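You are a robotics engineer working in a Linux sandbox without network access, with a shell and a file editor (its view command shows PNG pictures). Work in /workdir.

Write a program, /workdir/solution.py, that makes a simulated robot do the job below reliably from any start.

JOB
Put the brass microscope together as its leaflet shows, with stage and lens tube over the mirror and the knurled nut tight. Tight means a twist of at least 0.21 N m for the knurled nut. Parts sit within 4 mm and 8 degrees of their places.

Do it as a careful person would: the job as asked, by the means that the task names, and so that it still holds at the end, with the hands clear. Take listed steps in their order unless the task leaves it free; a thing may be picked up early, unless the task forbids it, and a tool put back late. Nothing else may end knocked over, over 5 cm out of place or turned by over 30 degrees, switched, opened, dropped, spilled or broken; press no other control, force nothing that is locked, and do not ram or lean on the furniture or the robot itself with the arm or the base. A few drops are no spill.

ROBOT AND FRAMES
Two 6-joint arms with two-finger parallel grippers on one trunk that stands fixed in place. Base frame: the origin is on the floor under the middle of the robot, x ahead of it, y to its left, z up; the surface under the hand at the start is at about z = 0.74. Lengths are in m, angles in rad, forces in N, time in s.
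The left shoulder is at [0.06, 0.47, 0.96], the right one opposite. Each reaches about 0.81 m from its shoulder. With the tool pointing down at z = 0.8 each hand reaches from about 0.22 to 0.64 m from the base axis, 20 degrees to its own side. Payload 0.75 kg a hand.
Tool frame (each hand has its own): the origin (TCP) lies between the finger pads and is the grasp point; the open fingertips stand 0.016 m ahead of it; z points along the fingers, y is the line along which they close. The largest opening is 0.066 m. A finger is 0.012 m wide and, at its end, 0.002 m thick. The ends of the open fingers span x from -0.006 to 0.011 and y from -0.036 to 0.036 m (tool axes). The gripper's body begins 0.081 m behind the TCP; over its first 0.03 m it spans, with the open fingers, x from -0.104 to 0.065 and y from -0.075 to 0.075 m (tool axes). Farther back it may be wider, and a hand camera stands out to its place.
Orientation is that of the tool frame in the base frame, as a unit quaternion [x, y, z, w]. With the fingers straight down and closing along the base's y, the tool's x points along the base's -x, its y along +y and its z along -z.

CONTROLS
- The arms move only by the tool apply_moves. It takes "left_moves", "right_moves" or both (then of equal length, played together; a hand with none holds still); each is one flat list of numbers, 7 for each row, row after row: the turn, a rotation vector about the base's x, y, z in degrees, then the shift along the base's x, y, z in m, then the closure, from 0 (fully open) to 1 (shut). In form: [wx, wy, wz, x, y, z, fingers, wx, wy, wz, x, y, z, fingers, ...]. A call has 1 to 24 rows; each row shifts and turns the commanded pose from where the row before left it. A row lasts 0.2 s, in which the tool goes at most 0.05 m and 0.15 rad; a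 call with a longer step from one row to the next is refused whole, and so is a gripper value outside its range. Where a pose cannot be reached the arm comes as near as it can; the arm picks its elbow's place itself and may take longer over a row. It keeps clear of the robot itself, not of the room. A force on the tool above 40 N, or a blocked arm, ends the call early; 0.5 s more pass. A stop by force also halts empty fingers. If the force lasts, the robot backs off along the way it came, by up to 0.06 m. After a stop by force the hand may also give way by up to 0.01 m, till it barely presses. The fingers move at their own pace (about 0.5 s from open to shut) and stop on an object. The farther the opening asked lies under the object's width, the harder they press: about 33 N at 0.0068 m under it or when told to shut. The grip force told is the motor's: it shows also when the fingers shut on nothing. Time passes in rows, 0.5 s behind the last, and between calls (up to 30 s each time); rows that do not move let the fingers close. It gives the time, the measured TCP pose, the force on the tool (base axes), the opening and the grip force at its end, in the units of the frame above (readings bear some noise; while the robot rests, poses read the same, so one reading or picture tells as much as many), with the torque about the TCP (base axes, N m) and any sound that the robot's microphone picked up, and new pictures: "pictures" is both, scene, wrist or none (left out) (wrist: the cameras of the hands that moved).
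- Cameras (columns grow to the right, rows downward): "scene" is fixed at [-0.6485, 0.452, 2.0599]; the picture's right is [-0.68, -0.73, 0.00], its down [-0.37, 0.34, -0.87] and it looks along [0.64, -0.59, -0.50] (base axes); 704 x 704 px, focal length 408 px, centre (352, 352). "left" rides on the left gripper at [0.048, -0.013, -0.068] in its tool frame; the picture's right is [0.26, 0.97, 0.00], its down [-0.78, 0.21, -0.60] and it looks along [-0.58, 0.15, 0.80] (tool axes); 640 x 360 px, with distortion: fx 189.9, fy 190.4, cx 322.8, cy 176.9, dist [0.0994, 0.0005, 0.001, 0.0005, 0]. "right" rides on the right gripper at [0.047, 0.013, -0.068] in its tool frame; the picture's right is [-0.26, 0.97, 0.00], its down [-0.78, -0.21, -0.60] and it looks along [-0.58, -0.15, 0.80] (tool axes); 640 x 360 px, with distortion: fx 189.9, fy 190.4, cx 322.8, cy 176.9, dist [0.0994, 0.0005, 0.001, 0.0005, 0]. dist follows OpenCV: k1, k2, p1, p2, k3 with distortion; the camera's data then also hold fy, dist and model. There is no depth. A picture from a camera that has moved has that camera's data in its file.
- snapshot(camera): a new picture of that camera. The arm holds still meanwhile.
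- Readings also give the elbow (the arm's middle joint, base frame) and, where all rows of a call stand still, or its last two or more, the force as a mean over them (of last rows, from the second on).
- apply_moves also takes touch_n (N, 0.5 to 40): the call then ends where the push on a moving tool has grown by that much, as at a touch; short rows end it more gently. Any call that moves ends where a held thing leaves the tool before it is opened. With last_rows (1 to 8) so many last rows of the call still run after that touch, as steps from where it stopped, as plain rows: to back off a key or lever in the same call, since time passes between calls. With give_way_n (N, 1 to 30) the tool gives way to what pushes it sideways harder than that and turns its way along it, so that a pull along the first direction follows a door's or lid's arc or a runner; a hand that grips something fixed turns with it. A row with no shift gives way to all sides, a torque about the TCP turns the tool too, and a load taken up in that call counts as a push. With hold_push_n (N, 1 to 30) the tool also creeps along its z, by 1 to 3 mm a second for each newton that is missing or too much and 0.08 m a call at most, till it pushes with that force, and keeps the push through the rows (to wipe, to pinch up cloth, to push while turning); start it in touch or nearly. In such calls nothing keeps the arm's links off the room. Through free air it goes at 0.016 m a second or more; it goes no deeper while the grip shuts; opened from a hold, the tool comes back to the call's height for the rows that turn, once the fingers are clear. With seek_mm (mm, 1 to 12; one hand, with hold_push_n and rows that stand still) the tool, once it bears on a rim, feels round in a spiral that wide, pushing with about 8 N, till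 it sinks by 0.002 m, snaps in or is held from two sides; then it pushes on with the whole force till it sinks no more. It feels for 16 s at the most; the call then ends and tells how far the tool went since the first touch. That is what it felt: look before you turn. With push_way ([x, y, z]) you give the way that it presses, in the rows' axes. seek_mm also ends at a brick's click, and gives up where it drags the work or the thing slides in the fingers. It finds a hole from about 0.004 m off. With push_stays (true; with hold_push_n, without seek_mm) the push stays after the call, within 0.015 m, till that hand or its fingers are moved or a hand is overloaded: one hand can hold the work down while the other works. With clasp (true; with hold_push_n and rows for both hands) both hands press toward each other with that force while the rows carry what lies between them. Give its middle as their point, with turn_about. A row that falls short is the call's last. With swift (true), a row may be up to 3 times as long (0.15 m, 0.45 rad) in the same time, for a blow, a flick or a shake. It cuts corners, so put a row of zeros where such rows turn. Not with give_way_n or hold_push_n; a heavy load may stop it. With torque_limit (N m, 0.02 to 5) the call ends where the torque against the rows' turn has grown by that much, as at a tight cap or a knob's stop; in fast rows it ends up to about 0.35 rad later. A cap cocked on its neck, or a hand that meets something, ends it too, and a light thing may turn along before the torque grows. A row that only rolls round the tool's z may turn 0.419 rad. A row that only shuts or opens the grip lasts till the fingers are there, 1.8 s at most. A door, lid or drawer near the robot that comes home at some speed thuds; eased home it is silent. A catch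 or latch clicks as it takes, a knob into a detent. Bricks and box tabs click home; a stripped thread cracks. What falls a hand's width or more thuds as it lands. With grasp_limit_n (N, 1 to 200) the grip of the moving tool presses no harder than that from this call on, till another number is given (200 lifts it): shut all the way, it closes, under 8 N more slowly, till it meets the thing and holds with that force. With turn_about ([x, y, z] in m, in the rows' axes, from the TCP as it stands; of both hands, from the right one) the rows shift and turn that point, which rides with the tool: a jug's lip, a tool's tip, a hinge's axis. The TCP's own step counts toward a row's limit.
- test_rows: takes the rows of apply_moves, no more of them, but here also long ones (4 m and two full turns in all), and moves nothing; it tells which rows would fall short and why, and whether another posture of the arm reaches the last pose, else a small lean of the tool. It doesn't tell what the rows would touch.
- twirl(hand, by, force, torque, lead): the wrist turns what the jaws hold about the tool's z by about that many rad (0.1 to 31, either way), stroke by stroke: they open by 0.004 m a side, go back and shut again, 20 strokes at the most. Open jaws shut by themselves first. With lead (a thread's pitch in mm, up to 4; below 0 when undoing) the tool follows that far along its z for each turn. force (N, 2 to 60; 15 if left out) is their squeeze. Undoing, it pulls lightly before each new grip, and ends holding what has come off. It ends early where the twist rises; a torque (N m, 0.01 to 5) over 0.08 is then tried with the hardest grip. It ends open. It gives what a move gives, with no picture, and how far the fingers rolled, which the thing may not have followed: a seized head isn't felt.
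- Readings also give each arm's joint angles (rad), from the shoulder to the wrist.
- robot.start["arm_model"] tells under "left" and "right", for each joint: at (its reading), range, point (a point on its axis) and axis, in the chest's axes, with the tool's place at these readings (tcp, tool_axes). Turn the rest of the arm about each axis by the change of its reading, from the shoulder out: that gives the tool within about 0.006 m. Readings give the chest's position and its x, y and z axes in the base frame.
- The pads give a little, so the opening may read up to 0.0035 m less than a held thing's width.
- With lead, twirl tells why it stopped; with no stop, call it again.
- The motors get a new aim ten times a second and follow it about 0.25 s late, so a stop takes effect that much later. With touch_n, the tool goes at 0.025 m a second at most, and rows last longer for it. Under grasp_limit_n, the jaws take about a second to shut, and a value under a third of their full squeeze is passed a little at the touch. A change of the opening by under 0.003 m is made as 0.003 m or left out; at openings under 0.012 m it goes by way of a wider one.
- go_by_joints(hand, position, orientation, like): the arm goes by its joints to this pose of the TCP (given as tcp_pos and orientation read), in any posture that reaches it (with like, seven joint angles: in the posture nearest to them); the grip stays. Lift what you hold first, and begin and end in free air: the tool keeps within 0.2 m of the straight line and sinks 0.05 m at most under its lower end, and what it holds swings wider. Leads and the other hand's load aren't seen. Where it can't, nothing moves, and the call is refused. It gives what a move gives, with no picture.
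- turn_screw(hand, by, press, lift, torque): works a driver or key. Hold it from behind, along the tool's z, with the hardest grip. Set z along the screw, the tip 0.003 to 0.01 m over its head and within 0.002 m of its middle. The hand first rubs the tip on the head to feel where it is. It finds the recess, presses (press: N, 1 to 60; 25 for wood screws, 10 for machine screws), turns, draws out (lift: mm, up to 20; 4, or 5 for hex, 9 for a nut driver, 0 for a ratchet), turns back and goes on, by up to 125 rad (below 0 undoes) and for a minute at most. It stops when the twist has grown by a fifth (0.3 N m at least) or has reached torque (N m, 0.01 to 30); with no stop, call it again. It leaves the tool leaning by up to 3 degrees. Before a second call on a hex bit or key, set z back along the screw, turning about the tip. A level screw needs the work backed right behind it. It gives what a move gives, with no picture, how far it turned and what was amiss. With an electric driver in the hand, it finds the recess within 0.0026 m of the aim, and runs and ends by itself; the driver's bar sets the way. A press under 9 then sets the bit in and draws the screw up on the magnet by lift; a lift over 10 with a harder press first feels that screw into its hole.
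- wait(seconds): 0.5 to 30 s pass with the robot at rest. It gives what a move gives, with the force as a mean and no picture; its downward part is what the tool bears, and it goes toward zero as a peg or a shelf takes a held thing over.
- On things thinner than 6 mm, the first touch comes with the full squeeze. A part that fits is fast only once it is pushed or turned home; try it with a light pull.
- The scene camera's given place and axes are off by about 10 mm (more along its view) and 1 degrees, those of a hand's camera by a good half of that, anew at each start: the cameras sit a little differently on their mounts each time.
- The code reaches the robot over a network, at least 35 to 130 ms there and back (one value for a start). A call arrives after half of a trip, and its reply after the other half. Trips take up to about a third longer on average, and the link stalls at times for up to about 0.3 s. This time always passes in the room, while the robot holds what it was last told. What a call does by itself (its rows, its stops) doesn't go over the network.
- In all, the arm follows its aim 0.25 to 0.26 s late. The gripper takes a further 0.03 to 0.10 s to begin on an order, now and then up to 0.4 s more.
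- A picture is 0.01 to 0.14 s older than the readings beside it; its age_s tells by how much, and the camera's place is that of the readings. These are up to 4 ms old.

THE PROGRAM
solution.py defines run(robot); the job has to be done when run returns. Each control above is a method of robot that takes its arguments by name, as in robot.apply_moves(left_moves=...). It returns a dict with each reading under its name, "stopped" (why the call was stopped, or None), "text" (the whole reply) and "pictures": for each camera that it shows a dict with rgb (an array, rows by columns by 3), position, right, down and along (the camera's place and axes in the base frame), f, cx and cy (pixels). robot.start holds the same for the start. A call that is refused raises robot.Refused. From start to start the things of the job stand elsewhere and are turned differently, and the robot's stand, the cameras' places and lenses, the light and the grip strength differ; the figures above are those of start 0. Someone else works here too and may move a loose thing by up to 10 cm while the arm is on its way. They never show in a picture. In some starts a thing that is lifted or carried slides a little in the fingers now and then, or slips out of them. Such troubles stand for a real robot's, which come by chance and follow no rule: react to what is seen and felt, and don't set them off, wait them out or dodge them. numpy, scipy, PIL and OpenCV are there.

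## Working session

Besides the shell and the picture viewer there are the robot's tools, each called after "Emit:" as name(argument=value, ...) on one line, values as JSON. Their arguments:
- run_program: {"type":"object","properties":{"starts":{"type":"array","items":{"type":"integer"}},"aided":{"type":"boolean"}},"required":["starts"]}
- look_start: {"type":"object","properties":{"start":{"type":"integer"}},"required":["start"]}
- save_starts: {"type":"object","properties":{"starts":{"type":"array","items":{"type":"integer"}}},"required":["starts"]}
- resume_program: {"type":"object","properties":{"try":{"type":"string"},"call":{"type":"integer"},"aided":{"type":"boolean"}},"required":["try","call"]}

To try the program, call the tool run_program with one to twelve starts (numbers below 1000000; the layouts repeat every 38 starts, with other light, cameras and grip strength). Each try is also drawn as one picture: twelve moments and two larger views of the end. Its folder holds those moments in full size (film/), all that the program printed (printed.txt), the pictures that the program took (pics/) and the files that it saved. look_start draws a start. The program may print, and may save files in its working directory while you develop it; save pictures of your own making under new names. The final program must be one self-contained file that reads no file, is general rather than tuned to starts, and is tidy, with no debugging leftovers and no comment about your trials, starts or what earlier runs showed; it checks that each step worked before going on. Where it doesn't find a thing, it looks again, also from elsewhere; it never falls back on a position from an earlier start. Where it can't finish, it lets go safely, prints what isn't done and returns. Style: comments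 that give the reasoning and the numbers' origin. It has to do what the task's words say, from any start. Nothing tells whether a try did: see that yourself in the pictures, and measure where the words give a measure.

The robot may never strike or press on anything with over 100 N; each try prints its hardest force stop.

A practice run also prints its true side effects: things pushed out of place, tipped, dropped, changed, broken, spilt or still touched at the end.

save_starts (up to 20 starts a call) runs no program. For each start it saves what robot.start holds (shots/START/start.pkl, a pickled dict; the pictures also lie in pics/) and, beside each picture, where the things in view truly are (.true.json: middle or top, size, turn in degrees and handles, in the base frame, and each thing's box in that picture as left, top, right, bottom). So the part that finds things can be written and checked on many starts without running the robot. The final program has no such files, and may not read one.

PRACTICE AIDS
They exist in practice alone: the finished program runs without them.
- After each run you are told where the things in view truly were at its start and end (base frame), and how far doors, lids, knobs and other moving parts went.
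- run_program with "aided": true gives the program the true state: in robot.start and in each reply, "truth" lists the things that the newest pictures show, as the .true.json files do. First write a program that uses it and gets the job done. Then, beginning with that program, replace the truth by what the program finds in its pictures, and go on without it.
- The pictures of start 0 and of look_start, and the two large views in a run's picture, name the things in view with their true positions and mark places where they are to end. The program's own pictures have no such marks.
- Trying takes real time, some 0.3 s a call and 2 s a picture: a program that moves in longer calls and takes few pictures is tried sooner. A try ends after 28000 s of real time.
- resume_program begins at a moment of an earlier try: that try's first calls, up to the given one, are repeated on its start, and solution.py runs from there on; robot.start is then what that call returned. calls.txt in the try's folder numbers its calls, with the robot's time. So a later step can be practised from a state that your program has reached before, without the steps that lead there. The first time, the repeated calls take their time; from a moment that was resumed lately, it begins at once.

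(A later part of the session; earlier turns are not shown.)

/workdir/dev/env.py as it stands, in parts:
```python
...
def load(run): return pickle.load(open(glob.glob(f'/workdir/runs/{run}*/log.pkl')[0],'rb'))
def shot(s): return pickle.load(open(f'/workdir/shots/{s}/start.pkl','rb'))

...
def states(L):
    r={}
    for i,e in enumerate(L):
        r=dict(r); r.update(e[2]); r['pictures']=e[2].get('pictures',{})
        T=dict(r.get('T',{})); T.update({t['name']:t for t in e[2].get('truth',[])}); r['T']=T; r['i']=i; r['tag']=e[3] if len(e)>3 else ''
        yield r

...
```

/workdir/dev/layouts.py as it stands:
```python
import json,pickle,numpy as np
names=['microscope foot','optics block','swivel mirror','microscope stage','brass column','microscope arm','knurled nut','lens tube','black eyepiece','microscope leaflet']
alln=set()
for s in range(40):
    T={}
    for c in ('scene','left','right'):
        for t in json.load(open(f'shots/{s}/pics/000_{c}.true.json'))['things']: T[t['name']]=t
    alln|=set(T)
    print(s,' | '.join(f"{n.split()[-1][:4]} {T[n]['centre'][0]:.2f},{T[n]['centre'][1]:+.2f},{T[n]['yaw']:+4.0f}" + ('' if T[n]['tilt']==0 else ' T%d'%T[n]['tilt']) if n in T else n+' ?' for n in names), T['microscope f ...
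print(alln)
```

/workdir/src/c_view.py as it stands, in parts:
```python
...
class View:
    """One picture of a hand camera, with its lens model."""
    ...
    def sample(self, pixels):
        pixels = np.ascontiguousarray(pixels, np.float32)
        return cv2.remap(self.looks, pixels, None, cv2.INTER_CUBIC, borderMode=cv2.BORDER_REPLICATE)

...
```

View /workdir/start0/pics/000_scene.png

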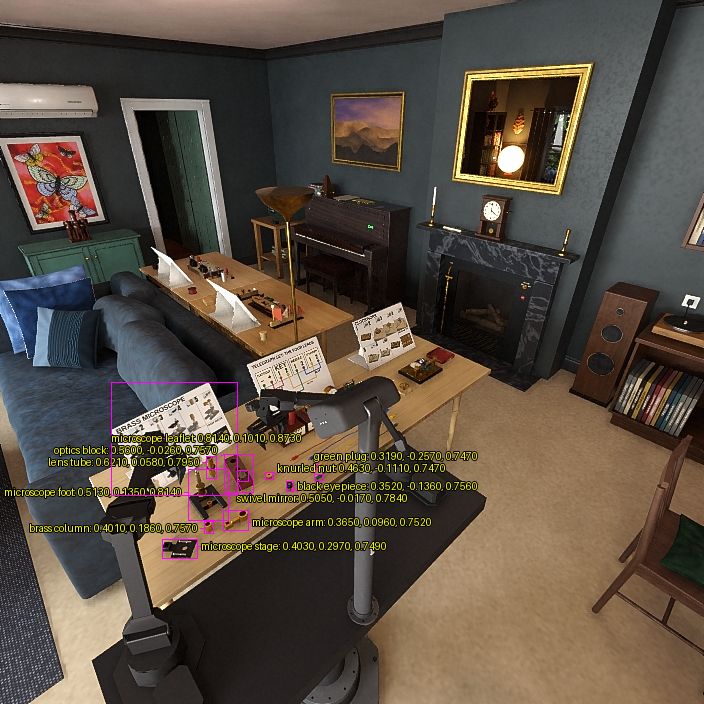

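View /workdir/pics/f.png

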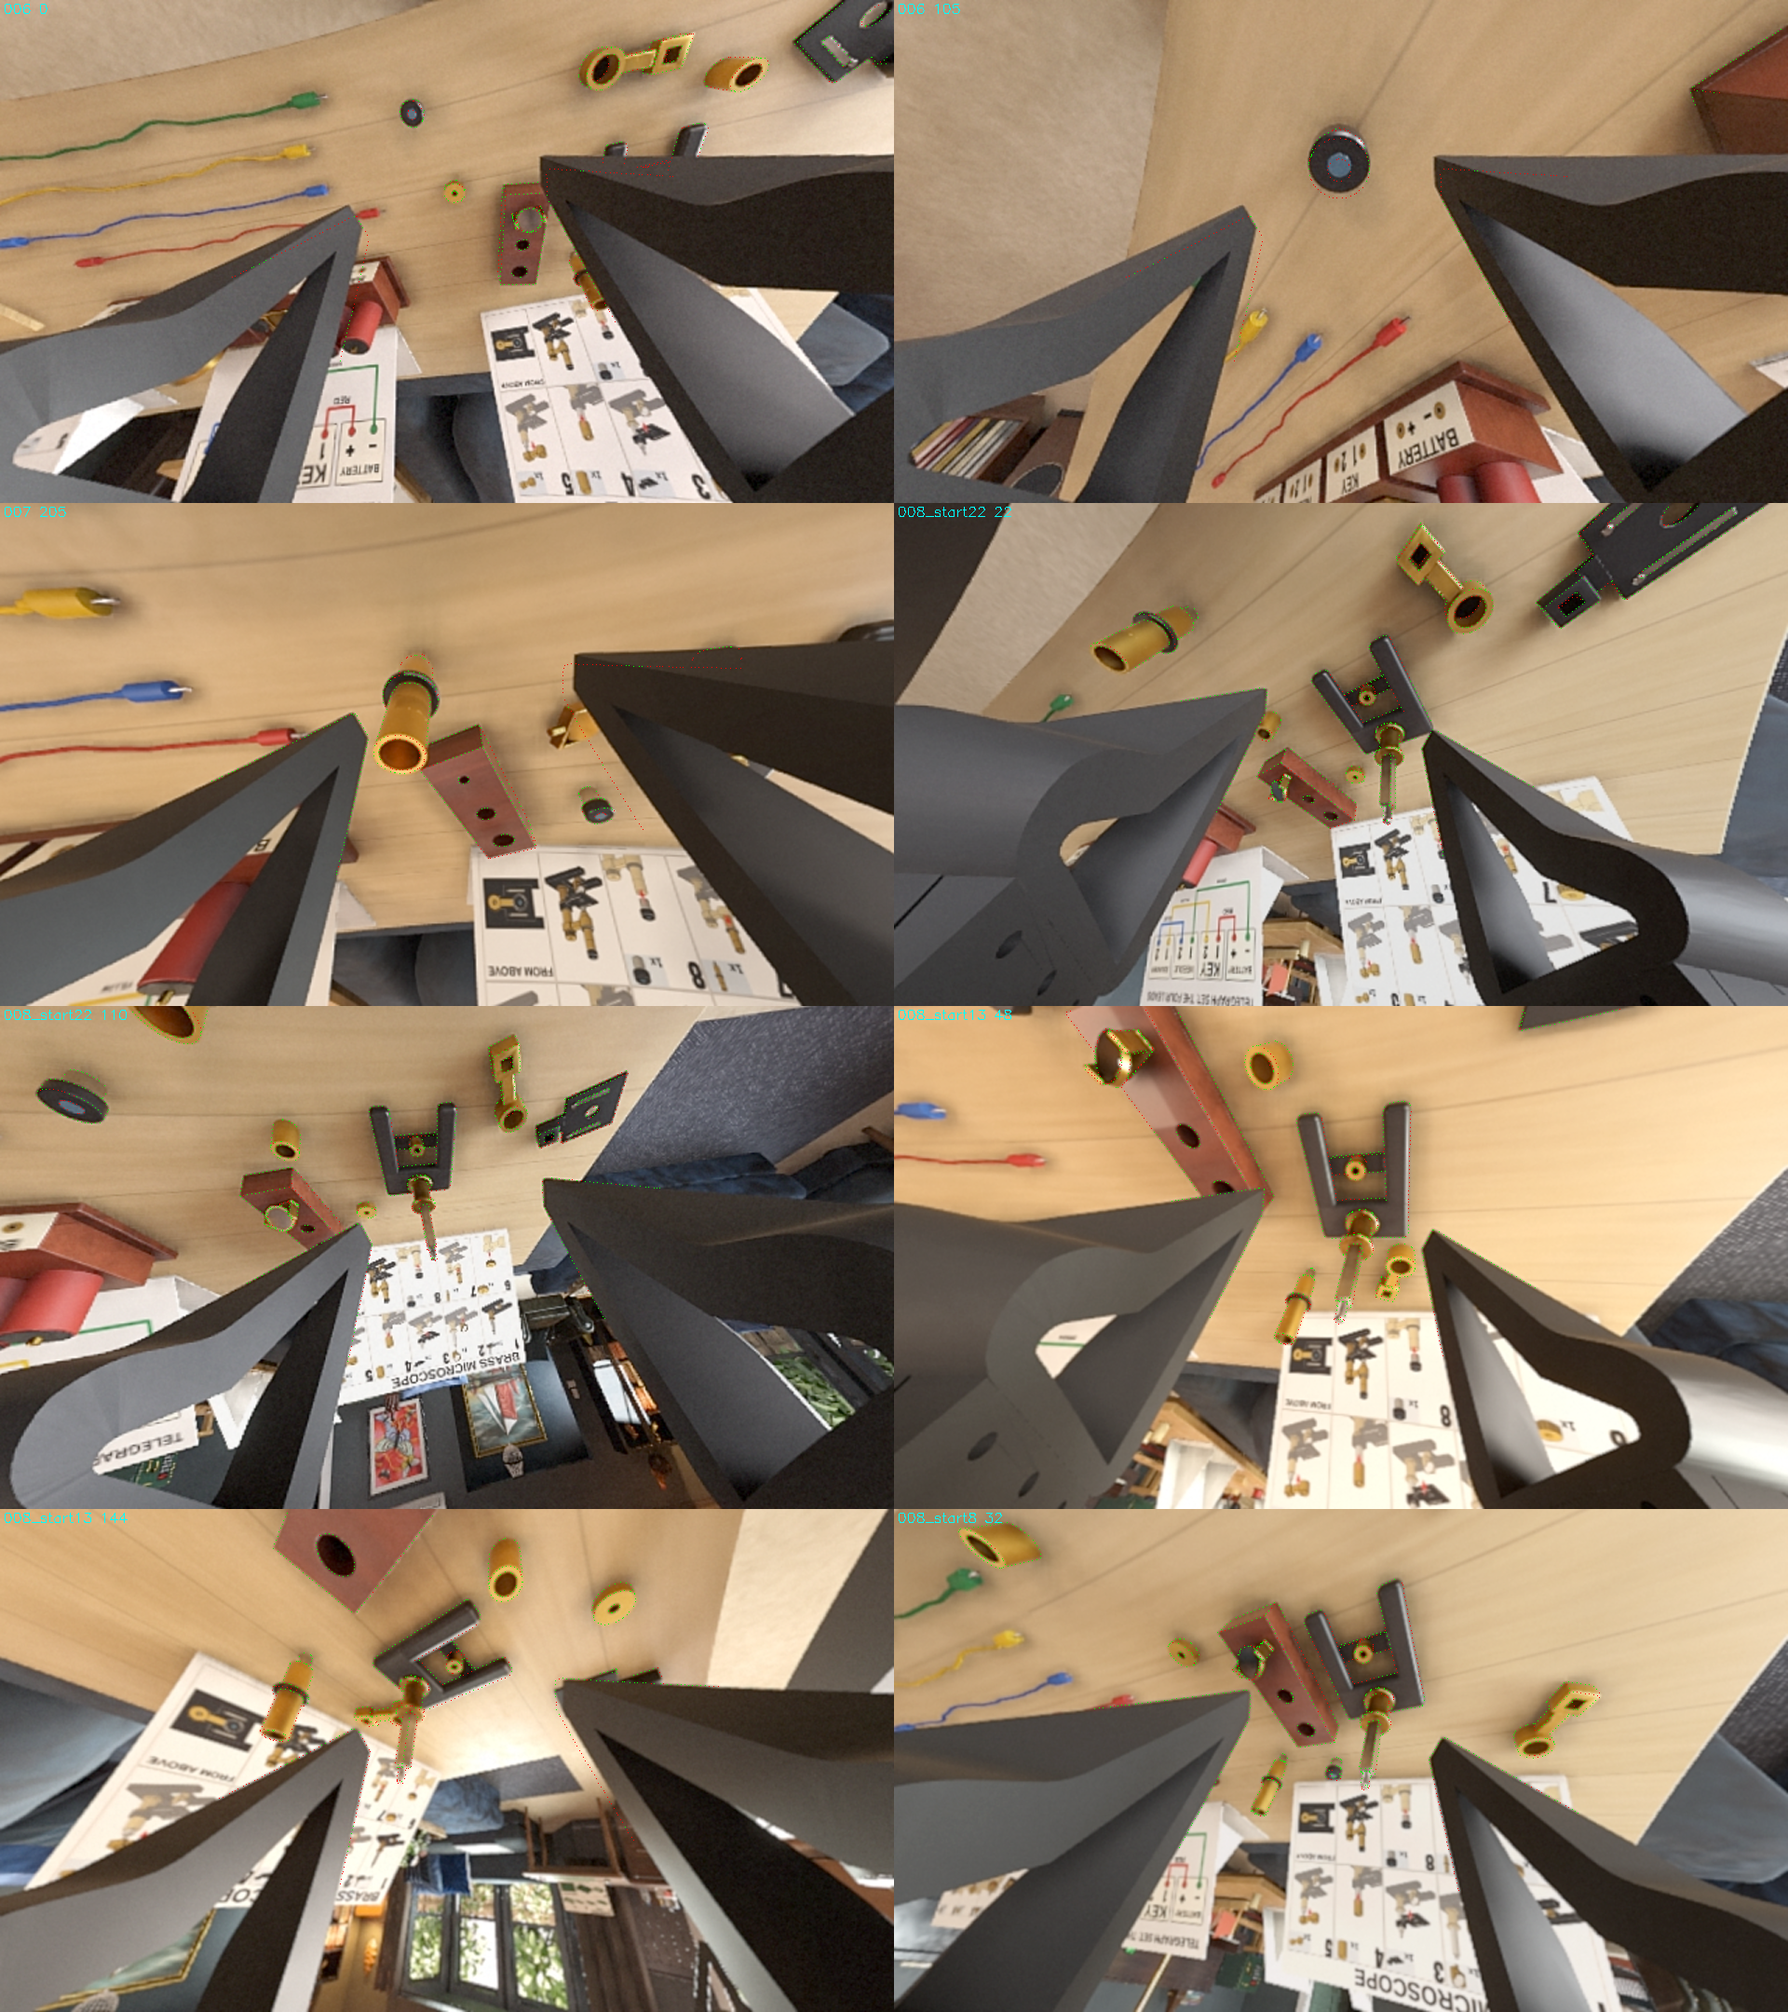

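```bash
cd /workdir; python3 dev/layouts.py; cat dev/e4.py; cat dev/bundle.py; cat dev/logpics.py
```

```text
0 foot 0.51,+0.14, -90 | bloc 0.56,-0.03, -99 | mirr 0.51,-0.02, -84 | stag 0.40,+0.30, -45 | colu 0.40,+0.19,+155 | arm 0.36,+0.10,  -6 | nut 0.46,-0.11, -24 | tube 0.62,+0.06,  -2 | eyep 0.35,-0.14,+139 | leaf 0.81,+0.10, -84 [0.74, 0.888]
1 foot 0.46,+0.09, -90 | bloc 0.52,-0.11,-111 | mirr 0.47,-0.09, -96 | stag 0.32,+0.23, +80 | colu 0.28,-0.15,  -2 | arm 0.51,+0.23, -90 | nut 0.33,-0.01,+139 | tube 0.26,+0.12,+111 | eyep 0.31,-0.22,-130 | microscope leaflet ? [0.74, 0.888]
2 foot 0.41,+0.09, -90 | bloc 0.48,-0.12, -72 | mirr 0.43,-0.14, -57 | stag 0.35,+0.30,+134 | colu 0.40,+0.20,-122 | arm 0.48,+0.27,-146 | nut 0.26,+0.09, -38 | tube 0.32,-0.16, +64 | eyep 0.50,-0.01, -49 | leaf 0.71,+0.05, -97 [0.74, 0.888]
3 foot 0.41,+0.14, -90 | bloc 0.41,-0.07, -71 | mirr 0.36,-0.08, -56 | stag 0.44,+0.29,+122 | colu 0.29,+0.14, +97 | arm 0.55,+0.17,+162 | knurled nut ? | tube 0.28,-0.08,-109 | eyep 0.28,+0.03,  -7 | leaf 0.73,+0.03, -97 [0.74, 0.888]
4 foot 0.51,-0.01, -90 | bloc 0.40,-0.18, -92 | mirr 0.34,-0.18, -77 | stag 0.46,+0.13, +24 | colu 0.68,-0.22, -25 | arm 0.37,-0.07,+123 | nut 0.33,+0.14, -53 | tube 0.52,-0.19, -65 | eyep 0.40,-0.26,+153 | microscope leaflet ? [0.74, 0.888]
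5 foot 0.46,-0.01, -90 | bloc 0.48,-0.24, -86 | mirr 0.43,-0.24, -71 | stag 0.34,+0.17,+147 | colu 0.45,-0.16, -60 | arm 0.50,+0.15,+174 | nut 0.34,-0.36,-118 | tube 0.34,+0.04,-149 | black eyepiece ? | leaf 0.76,+0.04, -87 [0.74, 0.888]
6 foot 0.46,+0.09, -90 | bloc 0.53,-0.12, -93 | mirr 0.47,-0.12, -78 | stag 0.34,+0.28,-130 | colu 0.58,+0.10, -20 | arm 0.54,+0.22, -44 | nut 0.27,+0.13, -52 | tube 0.35,+0.13, -62 | eyep 0.46,+0.18,+142 | microscope leaflet ? [0.74, 0.888]
7 foot 0.41,-0.01, -90 | bloc 0.52,-0.20, -96 | mirr 0.46,-0.19, -81 | stag 0.56,-0.01,-104 | colu 0.29,-0.02, -28 | arm 0.56,+0.12, -64 | nut 0.37,-0.24,  -6 | tube 0.27,-0.30, +28 | eyep 0.29,-0.08, -22 | microscope leaflet ? [0.74, 0.888]
8 foot 0.46,+0.09, -90 | bloc 0.46,-0.02, -91 | mirr 0.41,-0.02, -76 | stag 0.30,+0.16,+135 | colu 0.27,-0.21, -62 | arm 0.59,+0.26, +62 | nut 0.39,-0.13, -95 | tube 0.59,-0.12,  +8 | eyep 0.62,-0.03,-117 | leaf 0.78,+0.07, -95 [0.74, 0.888]
9 foot 0.51,+0.14, -90 | bloc 0.39,-0.01,-116 | mirr 0.34,+0.02,-101 | stag 0.47,+0.34,-142 | colu 0.35,+0.24,-155 | arm 0.64,+0.23,-106 | nut 0.32,-0.15, +75 | tube 0.54,+0.01, +31 | eyep 0.48,+0.22,  +6 | microscope leaflet ? [0.74, 0.888]
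10 foot 0.56,+0.04, -90 | bloc 0.54,-0.12, -93 | mirr 0.48,-0.12, -78 | stag 0.42,+0.21,  -1 | colu 0.45,+0.02, -86 | arm 0.55,+0.19, +15 | nut 0.45,-0.05,+171 | tube 0.64,-0.24,-117 | eyep 0.37,+0.12,-119 | microscope leaflet ? [0.74, 0.888]
11 foot 0.46,+0.14, -90 | bloc 0.40,-0.02, -79 | mirr 0.35,-0.03, -64 | stag 0.52,+0.25,-100 | colu 0.28,+0.20,-127 | arm 0.58,-0.04, +40 | nut 0.26,+0.02,-137 | tube 0.28,-0.17,+175 | eyep 0.35,-0.09, +70 | microscope leaflet ? [0.74, 0.888]
12 foot 0.46,+0.18, -90 | bloc 0.51,+0.00, -80 | mirr 0.46,-0.01, -65 | stag 0.31,+0.34, +22 | colu 0.61,+0.20,-100 | arm 0.56,+0.29, +60 | nut 0.33,-0.09, +69 | tube 0.36,+0.10,  +8 | eyep 0.43,+0.09,-135 | leaf 0.79,+0.12, -89 [0.74, 0.888]
13 foot 0.46,-0.01, -90 | bloc 0.40,-0.16, -82 | mirr 0.34,-0.17, -67 | stag 0.32,+0.14, +88 | colu 0.36,-0.07, +80 | arm 0.59,+0.02,-109 | nut 0.29,+0.01,-128 | tube 0.60,-0.10,+121 | eyep 0.30,-0.25,+153 | microscope leaflet ? [0.74, 0.888]
14 foot 0.51,+0.09, -90 | bloc 0.48,-0.07, -93 | mirr 0.42,-0.07, -78 | stag 0.47,+0.23,+166 | colu 0.36,+0.26, -79 | arm 0.61,+0.30,-153 | nut 0.52,-0.21,-166 | tube 0.58,-0.08, -69 | eyep 0.33,-0.16,  +2 | microscope leaflet ? [0.74, 0.888]
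15 foot 0.46,+0.04, -90 | bloc 0.41,-0.12,-115 | mirr 0.36,-0.10,-100 | stag 0.32,+0.13, -97 | colu 0.49,+0.13, +74 | arm 0.35,+0.26,+139 | nut 0.31,+0.04, -70 | tube 0.59,-0.07,-131 | eyep 0.47,-0.23,+170 | leaf 0.74,+0.03, -88 [0.74, 0.888]
16 foot 0.46,+0.04, -90 | bloc 0.50,-0.11, -66 | mirr 0.45,-0.13, -51 | stag 0.31,+0.13,-122 | colu 0.36,-0.20,-149 | arm 0.46,+0.21, -13 | nut 0.36,-0.10, +96 | tube 0.60,+0.04, -14 | black eyepiece ? | leaf 0.75,+0.11, -89 [0.74, 0.888]
17 foot 0.46,+0.14, -90 | bloc 0.47,-0.06, -96 | mirr 0.41,-0.05, -81 | stag 0.33,+0.29, -43 | colu 0.57,+0.11, -80 | arm 0.58,+0.27, +13 | nut 0.35,-0.20,-107 | tube 0.31,-0.01, -47 | eyep 0.57,+0.02, +15 | leaf 0.73,+0.10, -88 [0.74, 0.888]
18 foot 0.46,+0.09, -90 | bloc 0.58,-0.10, -88 | mirr 0.52,-0.11, -73 | stag 0.43,+0.28, +11 | colu 0.58,+0.09, -92 | arm 0.58,+0.25,-178 | nut 0.34,+0.12,-125 | tube 0.30,-0.16, +78 | eyep 0.56,+0.16, -59 | microscope leaflet ? [0.74, 0.888]
19 foot 0.46,+0.18, -90 | bloc 0.55,+0.02, -83 | mirr 0.50,+0.01, -68 | stag 0.44,+0.37,-169 | colu 0.34,-0.12,-177 | arm 0.60,+0.36,-140 | nut 0.57,-0.13, -51 | tube 0.32,+0.06,-177 | eyep 0.33,-0.04,  -7 | microscope leaflet ? [0.74, 0.888]
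20 foot 0.51,+0.04, -90 | bloc 0.46,-0.12, -95 | mirr 0.41,-0.11, -80 | stag 0.44,+0.21,-118 | colu 0.32,-0.14, +41 | arm 0.61,+0.14,+122 | nut 0.36,-0.04,+162 | tube 0.37,-0.27,+141 | eyep 0.65,-0.08,+172 | microscope leaflet ? [0.74, 0.888]
21 foot 0.46,-0.01, -90 | bloc 0.45,-0.18, -90 | mirr 0.39,-0.18, -75 | stag 0.30,+0.14, -32 | colu 0.30,-0.05,+117 | arm 0.37,-0.11, +90 | nut 0.35,-0.03,+164 | tube 0.57,-0.19,+173 | eyep 0.57,+0.05,+160 | leaf 0.78,-0.14, -97 [0.74, 0.888]
22 foot 0.46,+0.09, -90 | bloc 0.56,-0.09, -81 | mirr 0.51,-0.10, -66 | stag 0.43,+0.30,-159 | colu 0.42,-0.06, -68 | arm 0.38,+0.19,+111 | nut 0.56,-0.00,-157 | tube 0.28,-0.04, -89 | eyep 0.38,-0.18, +75 | microscope leaflet ? [0.74, 0.888]
23 foot 0.46,+0.04, -90 | bloc 0.48,-0.08, -94 | mirr 0.42,-0.08, -79 | stag 0.37,+0.16,-108 | colu 0.32,+0.03,+110 | arm 0.53,+0.21, +38 | nut 0.30,-0.17, -42 | tube 0.59,-0.21, +24 | eyep 0.52,+0.11,+180 | microscope leaflet ? [0.74, 0.888]
24 foot 0.51,+0.04, -90 | bloc 0.48,-0.10,-105 | mirr 0.42,-0.08, -90 | stag 0.41,+0.20,-111 | colu 0.31,+0.20,+127 | arm 0.53,+0.22, +40 | nut 0.36,-0.20, +98 | tube 0.35,-0.02, +52 | eyep 0.37,-0.28, -97 | microscope leaflet ? [0.74, 0.888]
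25 foot 0.46,-0.01, -90 | bloc 0.45,-0.21, -53 | mirr 0.40,-0.25, -38 | stag 0.39,+0.19, -29 | colu 0.34,-0.11, +85 | arm 0.54,+0.17,-178 | nut 0.35,+0.05, +92 | tube 0.60,-0.10,-119 | eyep 0.29,+0.05,-180 | microscope leaflet ? [0.74, 0.888]
26 foot 0.51,+0.14, -90 | bloc 0.56,-0.09,-112 | mirr 0.51,-0.06, -97 | stag 0.46,+0.31, -96 | colu 0.31,-0.16,  -1 | arm 0.65,+0.29, -41 | nut 0.37,+0.13,+102 | tube 0.64,+0.07,-122 | eyep 0.38,-0.06,-118 | microscope leaflet ? [0.74, 0.888]
27 foot 0.41,-0.01, -90 | bloc 0.36,-0.20, -71 | mirr 0.31,-0.22, -56 | stag 0.30,+0.17, +53 | colu 0.27,+0.04, -66 | arm 0.55,+0.17, +57 | nut 0.49,-0.18,+158 | tube 0.28,-0.11, +10 | eyep 0.50,+0.07,  +0 | leaf 0.71,-0.01, -89 [0.74, 0.888]
28 foot 0.51,+0.09, -90 | bloc 0.44,-0.11, -91 | mirr 0.38,-0.11, -76 | stag 0.37,+0.20, -34 | colu 0.63,+0.12, +96 | arm 0.50,+0.24, -23 | nut 0.30,-0.02,+121 | tube 0.40,-0.02,-128 | eyep 0.64,-0.09,+126 | microscope leaflet ? [0.74, 0.888]
29 foot 0.46,+0.09, -90 | bloc 0.54,-0.09, -92 | mirr 0.48,-0.09, -77 | stag 0.37,+0.28,+155 | colu 0.63,-0.17,-153 | arm 0.53,+0.30, -89 | nut 0.31,+0.02,-177 | tube 0.33,-0.09, +59 | eyep 0.42,-0.20, +46 | microscope leaflet ? [0.74, 0.888]
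30 foot 0.46,+0.18, -90 | bloc 0.53,+0.01, -91 | mirr 0.48,+0.01, -76 | stag 0.31,+0.28,  +3 | colu 0.28,+0.04, +76 | arm 0.48,+0.31, +57 | nut 0.60,-0.07,-160 | tube 0.60,+0.29, -73 | eyep 0.55,+0.06, -88 | leaf 0.75,+0.22, -88 [0.74, 0.888]
31 foot 0.46,+0.04, -90 | bloc 0.48,-0.18, -86 | mirr 0.42,-0.19, -71 | stag 0.44,+0.18,-157 | colu 0.27,-0.19, +12 | arm 0.60,+0.18, -66 | nut 0.36,-0.05,  +3 | lens tube ? | eyep 0.43,-0.08, +32 | microscope leaflet ? [0.74, 0.888]
32 foot 0.56,+0.04, -90 | bloc 0.50,-0.10, -71 | mirr 0.45,-0.12, -56 | stag 0.70,+0.20,-143 | colu 0.43,-0.23,+118 | arm 0.56,+0.16, -22 | nut 0.46,+0.16,-120 | tube 0.41,+0.00, +69 | eyep 0.67,-0.10, -66 | microscope leaflet ? [0.74, 0.888]
33 foot 0.46,+0.04, -90 | bloc 0.56,-0.15, -94 | mirr 0.50,-0.15, -79 | stag 0.31,+0.01,-168 | colu 0.36,+0.10,+154 | arm 0.50,+0.16,-124 | nut 0.49,-0.06,  +5 | tube 0.33,-0.26, +50 | eyep 0.56,-0.08,+145 | microscope leaflet ? [0.74, 0.888]
34 foot 0.46,+0.14, -90 | bloc 0.46,-0.08, -88 | mirr 0.40,-0.08, -73 | stag 0.46,+0.32,-174 | colu 0.40,+0.00,+139 | arm 0.31,+0.08, +27 | nut 0.33,+0.20, -30 | tube 0.29,-0.08,+110 | eyep 0.60,+0.03,  +6 | leaf 0.74,+0.13, -93 [0.74, 0.888]
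35 foot 0.51,+0.14, -90 | bloc 0.59,-0.05, -70 | mirr 0.54,-0.07, -55 | stag 0.39,+0.33, +66 | colu 0.39,+0.19, -33 | arm 0.64,+0.24,-151 | nut 0.46,-0.12,+155 | tube 0.33,+0.13,+141 | eyep 0.38,+0.07,  -3 | microscope leaflet ? [0.74, 0.888]
36 foot 0.41,+0.25, -45 | bloc 0.49,+0.12, -37 | mirr 0.46,+0.08, -22 | stag 0.30,+0.12,-131 | colu 0.57,+0.22,+152 | arm 0.31,+0.45,+103 | nut 0.38,-0.01, +22 | tube 0.46,-0.07, -72 | eyep 0.54,-0.03, +36 | leaf 0.66,+0.41, -45 [0.74, 0.888]
37 foot 0.51,+0.09, -90 | bloc 0.63,-0.11,-115 | mirr 0.58,-0.08,-100 | stag 0.40,+0.30, -60 | colu 0.35,-0.18,+143 | arm 0.66,+0.16,-115 | nut 0.36,-0.06,+121 | tube 0.34,+0.04,-138 | eyep 0.54,+0.21, +35 | microscope leaflet ? [0.74, 0.888]
38 foot 0.51,+0.14, -90 | bloc 0.56,-0.03, -99 | mirr 0.51,-0.02, -84 | stag 0.40,+0.30, -45 | colu 0.40,+0.19,+155 | arm 0.36,+0.10,  -6 | nut 0.46,-0.11, -24 | tube 0.62,+0.06,  -2 | eyep 0.35,-0.14,+139 | microscope leaflet ? [0.74, 0.888]
39 foot 0.46,+0.09, -90 | bloc 0.52,-0.11,-111 | mirr 0.47,-0.09, -96 | stag 0.32,+0.23, +80 | colu 0.28,-0.15,  -2 | arm 0.51,+0.23, -89 | nut 0.33,-0.01,+139 | tube 0.26,+0.12,+111 | eyep 0.31,-0.22,-130 | microscope leaflet ? [0.74, 0.888]
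{'swivel mirror', 'blue plug', 'brass column', 'telegraph set', 'green plug', 'yellow plug', 'microscope foot', 'optics block', 'microscope stage', 'microscope arm', 'red plug', 'knurled nut', 'lens tube', 'microscope leaflet', 'black eyepiece'}
def run(robot):
    d=Dev(robot); T=d.T
    try: work(d,T)
    finally: d.save()
def work(d,T):
    HOME={'left':[0.30,0.36,1.02],'right':[0.28,-0.36,1.02]}
    rng=np.random.default_rng(1)
    for h in HOME: d.joint(h,HOME[h],ori(),pic='wrist')
    F=np.array(T['microscope foot']['centre']); F[2]=0.78
    for h in HOME:
        s=SIDE[h]; n=0; d.tag='view'
        while n<22:
            az=np.degrees(np.arctan2(*(F-shoulder(h))[1::-1]))
            R=ori(rng.uniform(0,30),az+rng.uniform(-45,45),rng.uniform(-70,70))
            cam=R@np.array([0.0475,0.0127*s,-0.068]); look=R@np.array([-0.35,-0.15*s,0.92])
            p=F-look*rng.uniform(0.19,0.33)-cam+rng.normal(0,0.025,3)
            q=ik(h,p,R)
            if not okq(q) or p[2]<0.93 or p[2]>1.05 or p[0]>F[0]+0.05 or p[0]<0.24 or abs(q[5])>2.2 or abs(q[3])>1.6: continue
            q0=ik(h,*d.cmd[h])
            if min(fk(h,q0+(q-q0)*t)[0][2] for t in np.linspace(0,1,9))<0.925: continue
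            d.joint(h,p,R,pic='wrist',still=1,say=False); n+=1
            if n==22:
                d.tag='small'
                for ax in range(3):
                    for sg in (1,-1):
                        for k in range(6):
                            d.line(h,d.cmd[h][0]+np.eye(3)[ax]*0.002*sg,pic='wrist' if k%2 else 'none',say=False)
                for ax in range(3):
                    for sg in (1,-1):
                        for k in range(4):
                            d.line(h,d.cmd[h][0],ex(np.eye(3)[ax]*np.radians(1.5)*sg)@d.cmd[h][1],pic='wrist' if k%2 else 'none',say=False)
        d.tag='home'; d.joint(h,HOME[h],ori(),pic='wrist')
        for g in (0.3,0.6,0.8,0): d.grip(h,g,still=2,pic='wrist')
exec(open('/workdir/dev/env.py').read())
import os
K={}; exec(open('/workdir/dev/kin.py').read(),K)
U=np.array([57.3,57.3,57.3,1e3,1e3,1e3])
if os.path.exists('/workdir/dev/P.json'):
    for n,p in json.load(open('/workdir/dev/P.json')).items(): P0[n].update({k:v for k,v in p.items() if k in P0[n]})
P=copy.deepcopy(P0)
FIX={'foot':['w','t2'],'stage':['w'],'tube':['h'],'nut':['h','bd'],'finger':['kin','by','cx','cz','cin','cout','ex','ez'],'mirror':['pd','t','b0'],'block':['l','w']}
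def fkp(h,q): p,R=K['fk'](h,q); return pose(R,p)
def mk(n,p,gap=None): return fingers(p,gap) if n=='finger' else build(n,p)
x={}; sig={}
def var(k,s):
    if k not in x: sig[k]=np.atleast_1d(np.array(s,float)); x[k]=np.zeros(len(sig[k]))
    return x[k]
pics=[]
for run in sys.argv[1:]:
    L=load(run); allT=list(states(L))[-1]['T']
    for r,h,p in campics(L):
        if r['tag']=='small' and r['i']%8: continue
        T=dict(allT); T.update(r['T']); R=Rotation.from_quat(r[h+'_orientation']).as_matrix()
        if R[2,2]>-0.7: continue
        th={n:T[TN[n]] for n in TN if TN[n] in T and T[TN[n]].get('tilt',0)<(1 if n!='mirror' else 3) and T[TN[n]]['foot_top_z'][0]<(0.765 if n=='mirror' else 0.7415)}
        pics.append(dict(run=run,h=h,i=r['i'],view=View(p),q=np.delete(r[h+'_joint angles'],2),gap=r[h+'_finger_gap'],th=th,load=r[h+'_gripper_force']>3))
print(len(pics))
def tool(pc,dq=0): return changed(fkp(pc['h'],pc['q']+var((pc['run'],pc['h'],'dq'),[2*DEG]*6)+dq),var((pc['run'],pc['i'],pc['h']),[0.3*DEG]*3+[1.2*MM]*3))
def mount(pc): return changed(MOUNT[pc['h']],var((pc['run'],pc['h'],'m'),[0.5*DEG]*3+[5*MM]*3))
def thing(pc,n):
    t=pc['th'][n]; k=(pc['run'],n,tuple(t['centre']),t['yaw'])
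    return k,changed(true_pose(n,t,P),var(k,[0.02*DEG if n!='mirror' else 1*DEG]*2+[0.3*DEG,0.4*MM,0.4*MM,0.05*MM if n!='mirror' else 0.3*MM]))
def intr(pc):
    a=var((pc['run'],pc['h'],'f'),[0.001,0.0003,0.15,0.15,0.0003]); v=pc['view']
    v.focal=np.array([189.9,190.4])*(1+a[0]+a[1]*np.array([1,-1])); v.centre=np.array([322.6,176.8])+a[2:4]; v.dist=np.array([0.0994+a[4],0.0005,0.001,0.0005,0])
def rows(pc,first):
    """linear rows for one picture"""
    intr(pc); v=pc['view']; T=tool(pc); M=mount(pc); cam=T@M; out=[]
    hid=cv2.dilate(v.cover(fingers(P['finger'],pc['gap'],(0,1)),inv(M)),np.ones((9,9),np.uint8))
    Jq=np.array([change_from(T,tool(pc,np.eye(6)[j]*1e-5))/1e-5 for j in range(6)]).T
    pl={n:inv(cam)@thing(pc,n)[1] for n in pc['th']}; pl={n:a for n,a in pl.items() if a[2,3]>0.02}
    pc['ols']=[]
    for n in list(pl)+([] if pc['load'] else ['finger']):
        if n=='finger':
            v.hidden=hid*0; place=inv(M); gp=round(pc['gap'],3); S=SOL(n,None,gp); ol=Outline(v,S,place,[(fingers(P['finger'],gp,(1,)),place)],behind=ANY,creases=False,spacing=3)
        else:
            gp=None; v.hidden=hid; place=pl[n]; S=SOL(n,None); ol=Outline(v,S,place,[(SOL(m,None),pl[m]) for m in pl if m!=n],spacing=3)
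        if len(ol)<15: continue
        off,match=ol.find_edges(v,REACH); near=match*np.exp(-0.5*(off/WIDTH)**2); bel=near/(near.sum(1,keepdims=True)+0.06)
        w=bel.sum(1); res=(bel*off).sum(1)/np.maximum(w,1e-9); hits=(np.minimum(2*match,1)*np.exp(-0.5*(off/0.9)**2)).max(1)
        pc['ols'].append((n,ol,hits,res,w))
        w=w*ol.weight/max(2,ol.weight.sum()/40)/WIDTH**2*(0.15 if n=='finger' else 1)
        sl=ol.slopes(v,place); J={}
        J[pc['run'],pc['h'],'m']=-sl@carry_change(inv(place))
        if n!='finger':
            Jt=-sl@carry_change(inv(M@place)); J[pc['run'],pc['i'],pc['h']]=Jt; J[pc['run'],pc['h'],'dq']=Jt@Jq; J[thing(pc,n)[0]]=sl
        d=ol.pixels-v.centre; c=apply(place,ol.points); xy=c[:,:2]/c[:,2:]
        J[pc['run'],pc['h'],'f']=np.c_[(d*ol.across).sum(1),(d*[1,-1]*ol.across).sum(1),ol.across,(xy*v.focal*ol.across).sum(1)*(xy**2).sum(1)]
        if not first:
            J['dim',n]=np.array([((v.project(apply(place,pts(SOL(n,k,gp),ol)))-ol.pixels)*ol.across).sum(1)/0.05 for k in FREE[n]]).T
            br=LOOKS[ol.stuff,0]; var((pc['run'],pc['h'],'bias'),[0.3]); J[pc['run'],pc['h'],'bias']=np.clip((br[1]-br[0])/0.6,-1,1)[:,None]
            res=res-J[pc['run'],pc['h'],'bias']@x[pc['run'],pc['h'],'bias']
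        out.append((J,res,w))
    return out
FREE={n:[k for k in P[n] if k not in FIX.get(n,[])] for n in P}
for n in P: var(('dim',n),[1.5]*len(FREE[n]))
cache={}
def SOL(n,k,gap=None):
    if (n,k,gap) not in cache: cache[n,k,gap]=mk(n,dict(P[n],**({k:P[n][k]+0.05} if k else {})),gap)
    return cache[n,k,gap]
def solve(R):
    keys=list(x); at=dict(zip(keys,np.cumsum([0]+[len(x[k]) for k in keys]))); N=sum(len(x[k]) for k in keys)
    s=np.concatenate([sig[k] for k in keys]); H=np.eye(N); b=-np.concatenate([x[k] for k in keys])/s
    for J,res,w in R:
        idx=np.concatenate([at[k]+np.arange(len(x[k])) for k in J]); A=np.hstack(list(J.values()))*s[idx]
        H[np.ix_(idx,idx)]+=(A.T*w)@A; b[idx]+=(A.T*w)@res
    d=np.linalg.solve(H,b)*s
    for k in keys: x[k]+=d[at[k]:at[k]+len(x[k])]
# start: foot fits give the joint offsets
for rep in range(2):
    R=[]
    for pc in pics:
        if 'foot' not in pc['th']: continue
        intr(pc); T=tool(pc); M=mount(pc); k,X=thing(pc,'foot'); v=pc['view']; hide(v,M,pc['gap']); g=inv(T@M)@X
        if g[2,3]<0.05: continue
        f=Fit(v,SOL('foot',None),g,obcov(T,X,*((2.5,7),(0.7,3))[rep]))
        if f.score<0.55 or f.count<200: continue
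        Jq=np.array([change_from(T,tool(pc,np.eye(6)[j]*1e-5))/1e-5 for j in range(6)]).T; Jt=-carry_change(inv(M@g))
        W=np.linalg.cholesky(np.linalg.inv(np.linalg.inv(f.information+1e-3*np.eye(6))*4+spread(0.3*DEG,1*MM))).T
        R.append(({(pc['run'],pc['h'],'m'):-W@carry_change(inv(g)),(pc['run'],pc['i'],pc['h']):W@Jt,(pc['run'],pc['h'],'dq'):W@Jt@Jq},W@change_from(g,f.place),np.ones(6)))
    solve(R)
for it,(REACH,WIDTH) in enumerate([(12,4),(10,3),(8,2.2),(6,1.6),(5,1.3),(4,1.1),(4,1),(4,0.9),(4,0.8),(4,0.8),(4,0.7),(4,0.7)]):
    t=time.time(); R=sum((rows(pc,it<2) for pc in pics),[]); solve(R)
    for n in P:
        for k,d in zip(FREE[n],x['dim',n]): P[n][k]=round(P0[n][k]+float(d),2)
    cache.clear()
    print(it,'%.0fs'%(time.time()-t),{n:round(float(np.mean(np.concatenate([o[2] for pc in pics for o in pc['ols'] if o[0]==n] or [[0]]))),2) for n in P},flush=True)
for k in x:
    if k[2:]==('dq',): print(k[:2],'dq',np.degrees(x[k]).round(1),'m',(x[k[:2]+('m',)]*U).round(1),'f',(x[k[:2]+('f',)]*[100,100,1,1,100]).round(2),x.get(k[:2]+('bias',)))
print('transient',np.sqrt(np.mean([(x[k]*U)**2 for k in x if isinstance(k[1],int)],0)))
for n in P: print(f' {n}=dict('+','.join(f'{k}={v:g}' for k,v in P[n].items())+'),')
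json.dump(P,open('/workdir/dev/Pnew.json','w'))
pickle.dump(dict(x=x,pics=[dict(run=pc['run'],h=pc['h'],i=pc['i'],cam=tool(pc)@mount(pc),mount=mount(pc),focal=pc['view'].focal,centre=pc['view'].centre,things={n:thing(pc,n)[1] for n in pc['th']},ols=[(n,ol.pixels,ol.across,ol.stuff,h,res,w) for n,ol,h,res,w in pc['ols']]) for pc in pics]),open('/tmp/bundle.pkl','wb'))
sel=pics[::max(1,len(pics)//8)][:8]
tile([draw(pc['view'],[(o[1],o[2]) for o in pc['ols']],scale=1.5,title=f"{pc['run']} {pc['i']}") for pc in sel],2,'/workdir/pics/f.png')
import sys,pickle,cv2,numpy as np,re
# usage: logpics.py run out cols scale tagregex [crop x0 y0 x1 y1]
run,out,cols,scale,pat=sys.argv[1],sys.argv[2],int(sys.argv[3]),float(sys.argv[4]),sys.argv[5]
crop=[int(a) for a in sys.argv[6:10]]
L=pickle.load(open(f'runs/{run}/log.pkl','rb')); ims=[]
for i,e in enumerate(L):
    for c,p in e[2].get('pictures',{}).items():
        name=f'{i} {c} {e[3]}'
        if c!='scene' and re.search(pat,name):
            im=p['rgb'][...,::-1].copy()
            if crop: im=im[crop[1]:crop[3],crop[0]:crop[2]]
            im=cv2.resize(im,None,fx=scale,fy=scale,interpolation=cv2.INTER_CUBIC if scale>=1 else cv2.INTER_AREA)
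            cv2.putText(im,name,(3,14),0,0.5,(0,255,0),1); ims.append(im)
h,w=ims[0].shape[:2]; rows=(len(ims)+cols-1)//cols
M=np.zeros((rows*h,cols*w,3),np.uint8)
for k,i in enumerate(ims): M[k//cols*h:k//cols*h+h,k%cols*w:k%cols*w+w]=i
cv2.imwrite(out,M); print(len(ims))
```

```bash
cd /workdir; export OMP_NUM_THREADS=1 OPENBLAS_NUM_THREADS=1; cat > /tmp/t.py <<'E'
exec(open('/workdir/dev/env.py').read())
L=load('008_start8')
for r in states(L):
    if r['tag']=='home': print(r['i'],L[r['i']][1].get('left_moves',L[r['i']][1].get('right_moves'))[-1],r['left_finger_gap'],r['right_finger_gap'])
print(L[5][2]['text'])
print([k for k in L[5][2]])
for s in (0,1,7,36): 
    a=shot(s); print(a['chest position'],a['chest axes'],a['left_tcp_pos'],a['right_tcp_pos'],a['left_joint angles'],a['right_joint angles'])
A=np.array([shot(s)['left_tcp_pos']+shot(s)['right_tcp_pos'] for s in range(40)]); print(A.min(0),A.max(0))
B=pickle.load(open('/tmp/bundle.pkl','rb'))
# colours by material
cols={}
for run in ('006','007','008_start22','008_start13','008_start8'):
    L=load(run); 
    for pc in [p for p in B['pics'] if p['run']==run][::3]:
        v=View(L[pc['i']][2]['pictures'][pc['h']])
        for n,px,ac,st,h,res,w in pc['ols']:
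            ok=h>0.5
            if ok.sum()<3: continue
            for k,sg in ((0,-1),(1,1)):
                c=v.sample((px+ac*(res[:,None]+2*sg))[ok][:,None])[:,0]
                for m in set(st[k,ok]): cols.setdefault((n,int(m)),[]).append(c[st[k,ok]==m])
for k in sorted(cols,key=lambda k:k[::-1]):
    c=np.vstack(cols[k]); print(k,len(c),'mean',c.mean(0),'sd',c.std(0),'p10',np.percentile(c,10,0),'p90',np.percentile(c,90,0))
E
python3 /tmp/t.py
```

```text
85 0.0 0.0659 0.0659
86 0.3 0.046 0.0659
87 0.6 0.026 0.0659
88 0.8 0.013 0.0659
89 0 0.0659 0.0659
172 0.0 0.0659 0.0659
173 0.3 0.0659 0.046
174 0.6 0.0659 0.026
175 0.8 0.0659 0.013
176 0 0.0659 0.0659
time: 9.1
left_tcp_pos: [0.4112, 0.1399, 0.9367]
left_orientation: [0.762, 0.644, -0.009, 0.068]
left_ft_force: [0.7, -0.5, 2.1]
left_ft_torque: [0.07, -0.02, -0.06]
left_finger_gap: 0.0659
left_gripper_force: 0.1
left_joint angles: [0.74, 0.38, 0.0, 1.466, 0.037, 1.162, -1.011]
left_elbow: [0.1831, 0.3579, 1.2162]
right_tcp_pos: [0.2798, -0.3597, 1.0232]
right_orientation: [-0.002, 1.0, 0.003, 0.0]
right_ft_force: [2.3, 1.6, 0.0]
right_ft_torque: [-0.08, 0.02, -0.07]
right_finger_gap: 0.0659
right_gripper_force: 0.1
right_joint angles: [0.461, -0.367, 0.0, 2.066, 0.005, 1.44, 0.456]
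right_elbow: [0.013, -0.493, 1.261]
left joints allow a turn about the tool's z of: [1.92, -4.014]
chest position: [-0.0, 0.0001, 0.96]
chest axes: [[1.0, 0.0, 0.0], [0.0, 1.0, 0.0], [0.0, 0.0, 1.0]]
['stopped', 'text', 'time', 'left_tcp_pos', 'left_orientation', 'left_ft_force', 'left_ft_torque', 'left_finger_gap', 'left_gripper_force', 'left_joint angles', 'left_elbow', 'right_tcp_pos', 'right_orientation', 'right_ft_force', 'right_ft_torque', 'right_finger_gap', 'right_gripper_force', 'right_joint angles', 'right_elbow', "left joints allow a turn about the tool's z of", 'chest position', 'chest axes', 'truth', 'pictures', 'cmd']
[-0.0001, -0.0001, 0.9598] [[1.0, -0.0002, 0.0], [0.0002, 1.0, 0.0], [0.0, 0.0, 1.0]] [0.4331, 0.2606, 1.0063] [0.3431, -0.0795, 1.0367] [0.511, 0.255, 0.0, 1.415, 0.0, 1.492, 0.506] [0.944, 0.473, 0.0, 0.977, 0.0, 1.717, 0.937]
[0.0001, -0.0001, 0.9599] [[1.0, -0.0002, 0.0], [0.0002, 1.0, 0.0], [0.0, 0.0, 1.0]] [0.3341, 0.1155, 0.9819] [0.3713, -0.1894, 0.9937] [0.913, 0.337, 0.0, 1.375, 0.0, 1.452, 0.908] [0.733, 0.232, 0.0, 1.489, 0.002, 1.442, 0.728]
[0.0001, -0.0001, 0.96] [[1.0, 0.0, 0.0], [0.0, 1.0, 0.0], [0.0, 0.0, 1.0]] [0.3996, 0.5934, 0.9859] [0.3194, -0.3316, 1.0518] [-0.349, 0.052, 0.0, 1.756, 0.0, 1.361, -0.346] [0.49, -0.202, 0.0, 1.822, -0.002, 1.541, 0.487]
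[0.0, 0.0002, 0.9601] [[1.0, 0.0, 0.0], [0.0, 1.0, 0.0], [0.0, 0.0, 1.0]] [0.3438, 0.2382, 1.0499] [0.283, -0.0561, 1.0505] [0.686, 0.038, 0.0, 1.559, 0.0, 1.566, 0.681] [1.077, 0.424, 0.0, 1.009, 0.002, 1.733, 1.07]
[ 0.26  0.03  0.95  0.27 -0.37  0.96] [ 0.43  0.69  1.08  0.46 -0.06  1.09]
('arm', 0) 2774 mean [0.74 0.03 0.01] sd [0.29 0.14 0.05] p10 [ 0.34 -0.13 -0.06] p90 [1.09 0.16 0.07]
('block', 0) 4667 mean [0.71 0.07 0.04] sd [0.18 0.07 0.03] p10 [ 0.49 -0.    0.01] p90 [0.94 0.15 0.08]
('column', 0) 1880 mean [0.78 0.06 0.03] sd [0.16 0.1  0.04] p10 [ 0.6  -0.04 -0.02] p90 [0.96 0.16 0.07]
('eyepiece', 0) 1069 mean [0.87 0.   0.  ] sd [0.15 0.08 0.03] p10 [ 0.69 -0.09 -0.03] p90 [1.07 0.08 0.04]
('foot', 0) 9353 mean [0.66 0.02 0.01] sd [0.32 0.14 0.05] p10 [ 0.3  -0.14 -0.06] p90 [1.11 0.13 0.06]
('mirror', 0) 372 mean [0.75 0.13 0.07] sd [0.13 0.06 0.05] p10 [0.63 0.05 0.03] p90 [0.89 0.2  0.11]
('nut', 0) 1087 mean [0.74 0.07 0.03] sd [0.17 0.08 0.03] p10 [ 0.55 -0.04 -0.02] p90 [0.95 0.16 0.06]
('stage', 0) 3431 mean [ 0.76 -0.03 -0.  ] sd [0.29 0.17 0.06] p10 [ 0.39 -0.26 -0.08] p90 [1.16 0.12 0.06]
('tube', 0) 1788 mean [0.86 0.06 0.02] sd [0.15 0.07 0.03] p10 [ 0.66 -0.02 -0.01] p90 [1.04 0.14 0.05]
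('arm', 1) 6185 mean [0.66 0.45 0.12] sd [0.26 0.14 0.07] p10 [0.31 0.3  0.04] p90 [0.97 0.6  0.19]
('block', 1) 3 mean [0.92 0.38 0.07] sd [0.06 0.04 0.01] p10 [0.87 0.34 0.06] p90 [0.98 0.42 0.07]
('column', 1) 3313 mean [0.71 0.47 0.13] sd [0.22 0.12 0.07] p10 [0.43 0.32 0.03] p90 [0.99 0.62 0.2 ]
('foot', 1) 6589 mean [0.44 0.33 0.12] sd [0.21 0.11 0.05] p10 [0.18 0.19 0.05] p90 [0.72 0.46 0.17]
('mirror', 1) 4740 mean [0.48 0.28 0.1 ] sd [0.26 0.13 0.06] p10 [0.15 0.14 0.03] p90 [0.82 0.43 0.16]
('nut', 1) 2018 mean [0.67 0.5  0.13] sd [0.22 0.08 0.05] p10 [0.37 0.39 0.06] p90 [0.96 0.6  0.19]
('tube', 1) 2720 mean [0.6  0.48 0.14] sd [0.17 0.11 0.06] p10 [0.41 0.33 0.06] p90 [0.84 0.6  0.21]
('block', 2) 3 mean [ 0.84 -0.45 -0.1 ] sd [0.18 0.08 0.02] p10 [ 0.67 -0.53 -0.11] p90 [ 1.02 -0.36 -0.08]
('eyepiece', 2) 1374 mean [ 0.26 -0.05 -0.  ] sd [0.14 0.12 0.04] p10 [ 0.14 -0.16 -0.04] p90 [0.41 0.07 0.03]
('finger', 2) 8230 mean [ 0.34 -0.1  -0.02] sd [0.22 0.17 0.06] p10 [ 0.13 -0.31 -0.09] p90 [0.59 0.07 0.03]
('foot', 2) 10625 mean [ 0.23 -0.03  0.  ] sd [0.16 0.12 0.04] p10 [ 0.08 -0.17 -0.05] p90 [0.42 0.08 0.04]
('mirror', 2) 10 mean [ 0.76 -0.44 -0.13] sd [0.17 0.19 0.07] p10 [ 0.52 -0.6  -0.18] p90 [ 0.91 -0.14 -0.02]
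('stage', 2) 8866 mean [ 0.29 -0.09 -0.02] sd [0.2  0.15 0.05] p10 [ 0.13 -0.23 -0.06] p90 [0.51 0.05 0.03]
('tube', 2) 1197 mean [0.22 0.03 0.02] sd [0.13 0.12 0.04] p10 [ 0.1  -0.11 -0.02] p90 [0.38 0.2  0.07]
('block', 3) 2 mean [0.54 0.16 0.08] sd [0.02 0.   0.  ] p10 [0.53 0.16 0.08] p90 [0.55 0.16 0.08]
('eyepiece', 3) 559 mean [0.61 0.   0.01] sd [0.11 0.23 0.08] p10 [ 0.49 -0.42 -0.13] p90 [0.75 0.16 0.07]
('foot', 3) 4071 mean [ 0.71 -0.04  0.  ] sd [0.33 0.28 0.09] p10 [ 0.32 -0.41 -0.11] p90 [1.12 0.23 0.1 ]
('mirror', 3) 2 mean [0.6  0.13 0.07] sd [0.02 0.01 0.01] p10 [0.58 0.12 0.07] p90 [0.62 0.14 0.08]
('stage', 3) 2415 mean [ 0.86 -0.31 -0.07] sd [0.24 0.19 0.07] p10 [ 0.52 -0.54 -0.15] p90 [ 1.16 -0.1   0.01]
('tube', 3) 404 mean [0.5  0.17 0.07] sd [0.08 0.06 0.02] p10 [0.43 0.12 0.05] p90 [0.58 0.23 0.09]
('block', 4) 9402 mean [0.41 0.19 0.19] sd [0.12 0.08 0.05] p10 [0.26 0.08 0.13] p90 [0.57 0.28 0.25]
('foot', 4) 16 mean [0.48 0.25 0.23] sd [0.13 0.09 0.06] p10 [0.29 0.16 0.16] p90 [0.59 0.35 0.3 ]
('mirror', 4) 1690 mean [0.3  0.16 0.14] sd [0.14 0.08 0.04] p10 [0.14 0.06 0.09] p90 [0.46 0.26 0.19]
('tube', 4) 11 mean [0.33 0.24 0.2 ] sd [0.06 0.06 0.04] p10 [0.27 0.19 0.16] p90 [0.39 0.3  0.26]
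('arm', 5) 1101 mean [0.17 0.26 0.12] sd [0.13 0.12 0.04] p10 [0.07 0.15 0.07] p90 [0.28 0.39 0.17]
('block', 5) 1601 mean [0.07 0.1  0.09] sd [0.08 0.05 0.03] p10 [0.01 0.04 0.04] p90 [0.13 0.15 0.13]
('column', 5) 765 mean [0.14 0.24 0.12] sd [0.08 0.08 0.04] p10 [0.06 0.14 0.08] p90 [0.2  0.33 0.16]
('foot', 5) 372 mean [0.05 0.11 0.08] sd [0.09 0.1  0.04] p10 [0.   0.02 0.02] p90 [0.12 0.24 0.14]
('mirror', 5) 26 mean [0.11 0.15 0.11] sd [0.11 0.07 0.04] p10 [0.03 0.07 0.05] p90 [0.18 0.22 0.16]
('nut', 5) 291 mean [0.14 0.26 0.13] sd [0.1  0.11 0.03] p10 [0.05 0.15 0.1 ] p90 [0.31 0.45 0.17]
('stage', 5) 590 mean [ 0.16 -0.03 -0.  ] sd [0.23 0.16 0.05] p10 [ 0.   -0.16 -0.04] p90 [0.34 0.07 0.03]
('tube', 5) 504 mean [0.21 0.28 0.12] sd [0.17 0.1  0.05] p10 [0.06 0.15 0.07] p90 [0.4  0.39 0.19]
('finger', 6) 8230 mean [ 0.87 -0.08 -0.01] sd [0.34 0.23 0.1 ] p10 [ 0.35 -0.36 -0.11] p90 [1.27 0.15 0.09]
('mirror', 6) 1488 mean [ 0.44 -0.04  0.02] sd [0.26 0.17 0.06] p10 [ 0.14 -0.19 -0.05] p90 [0.74 0.16 0.07]
```

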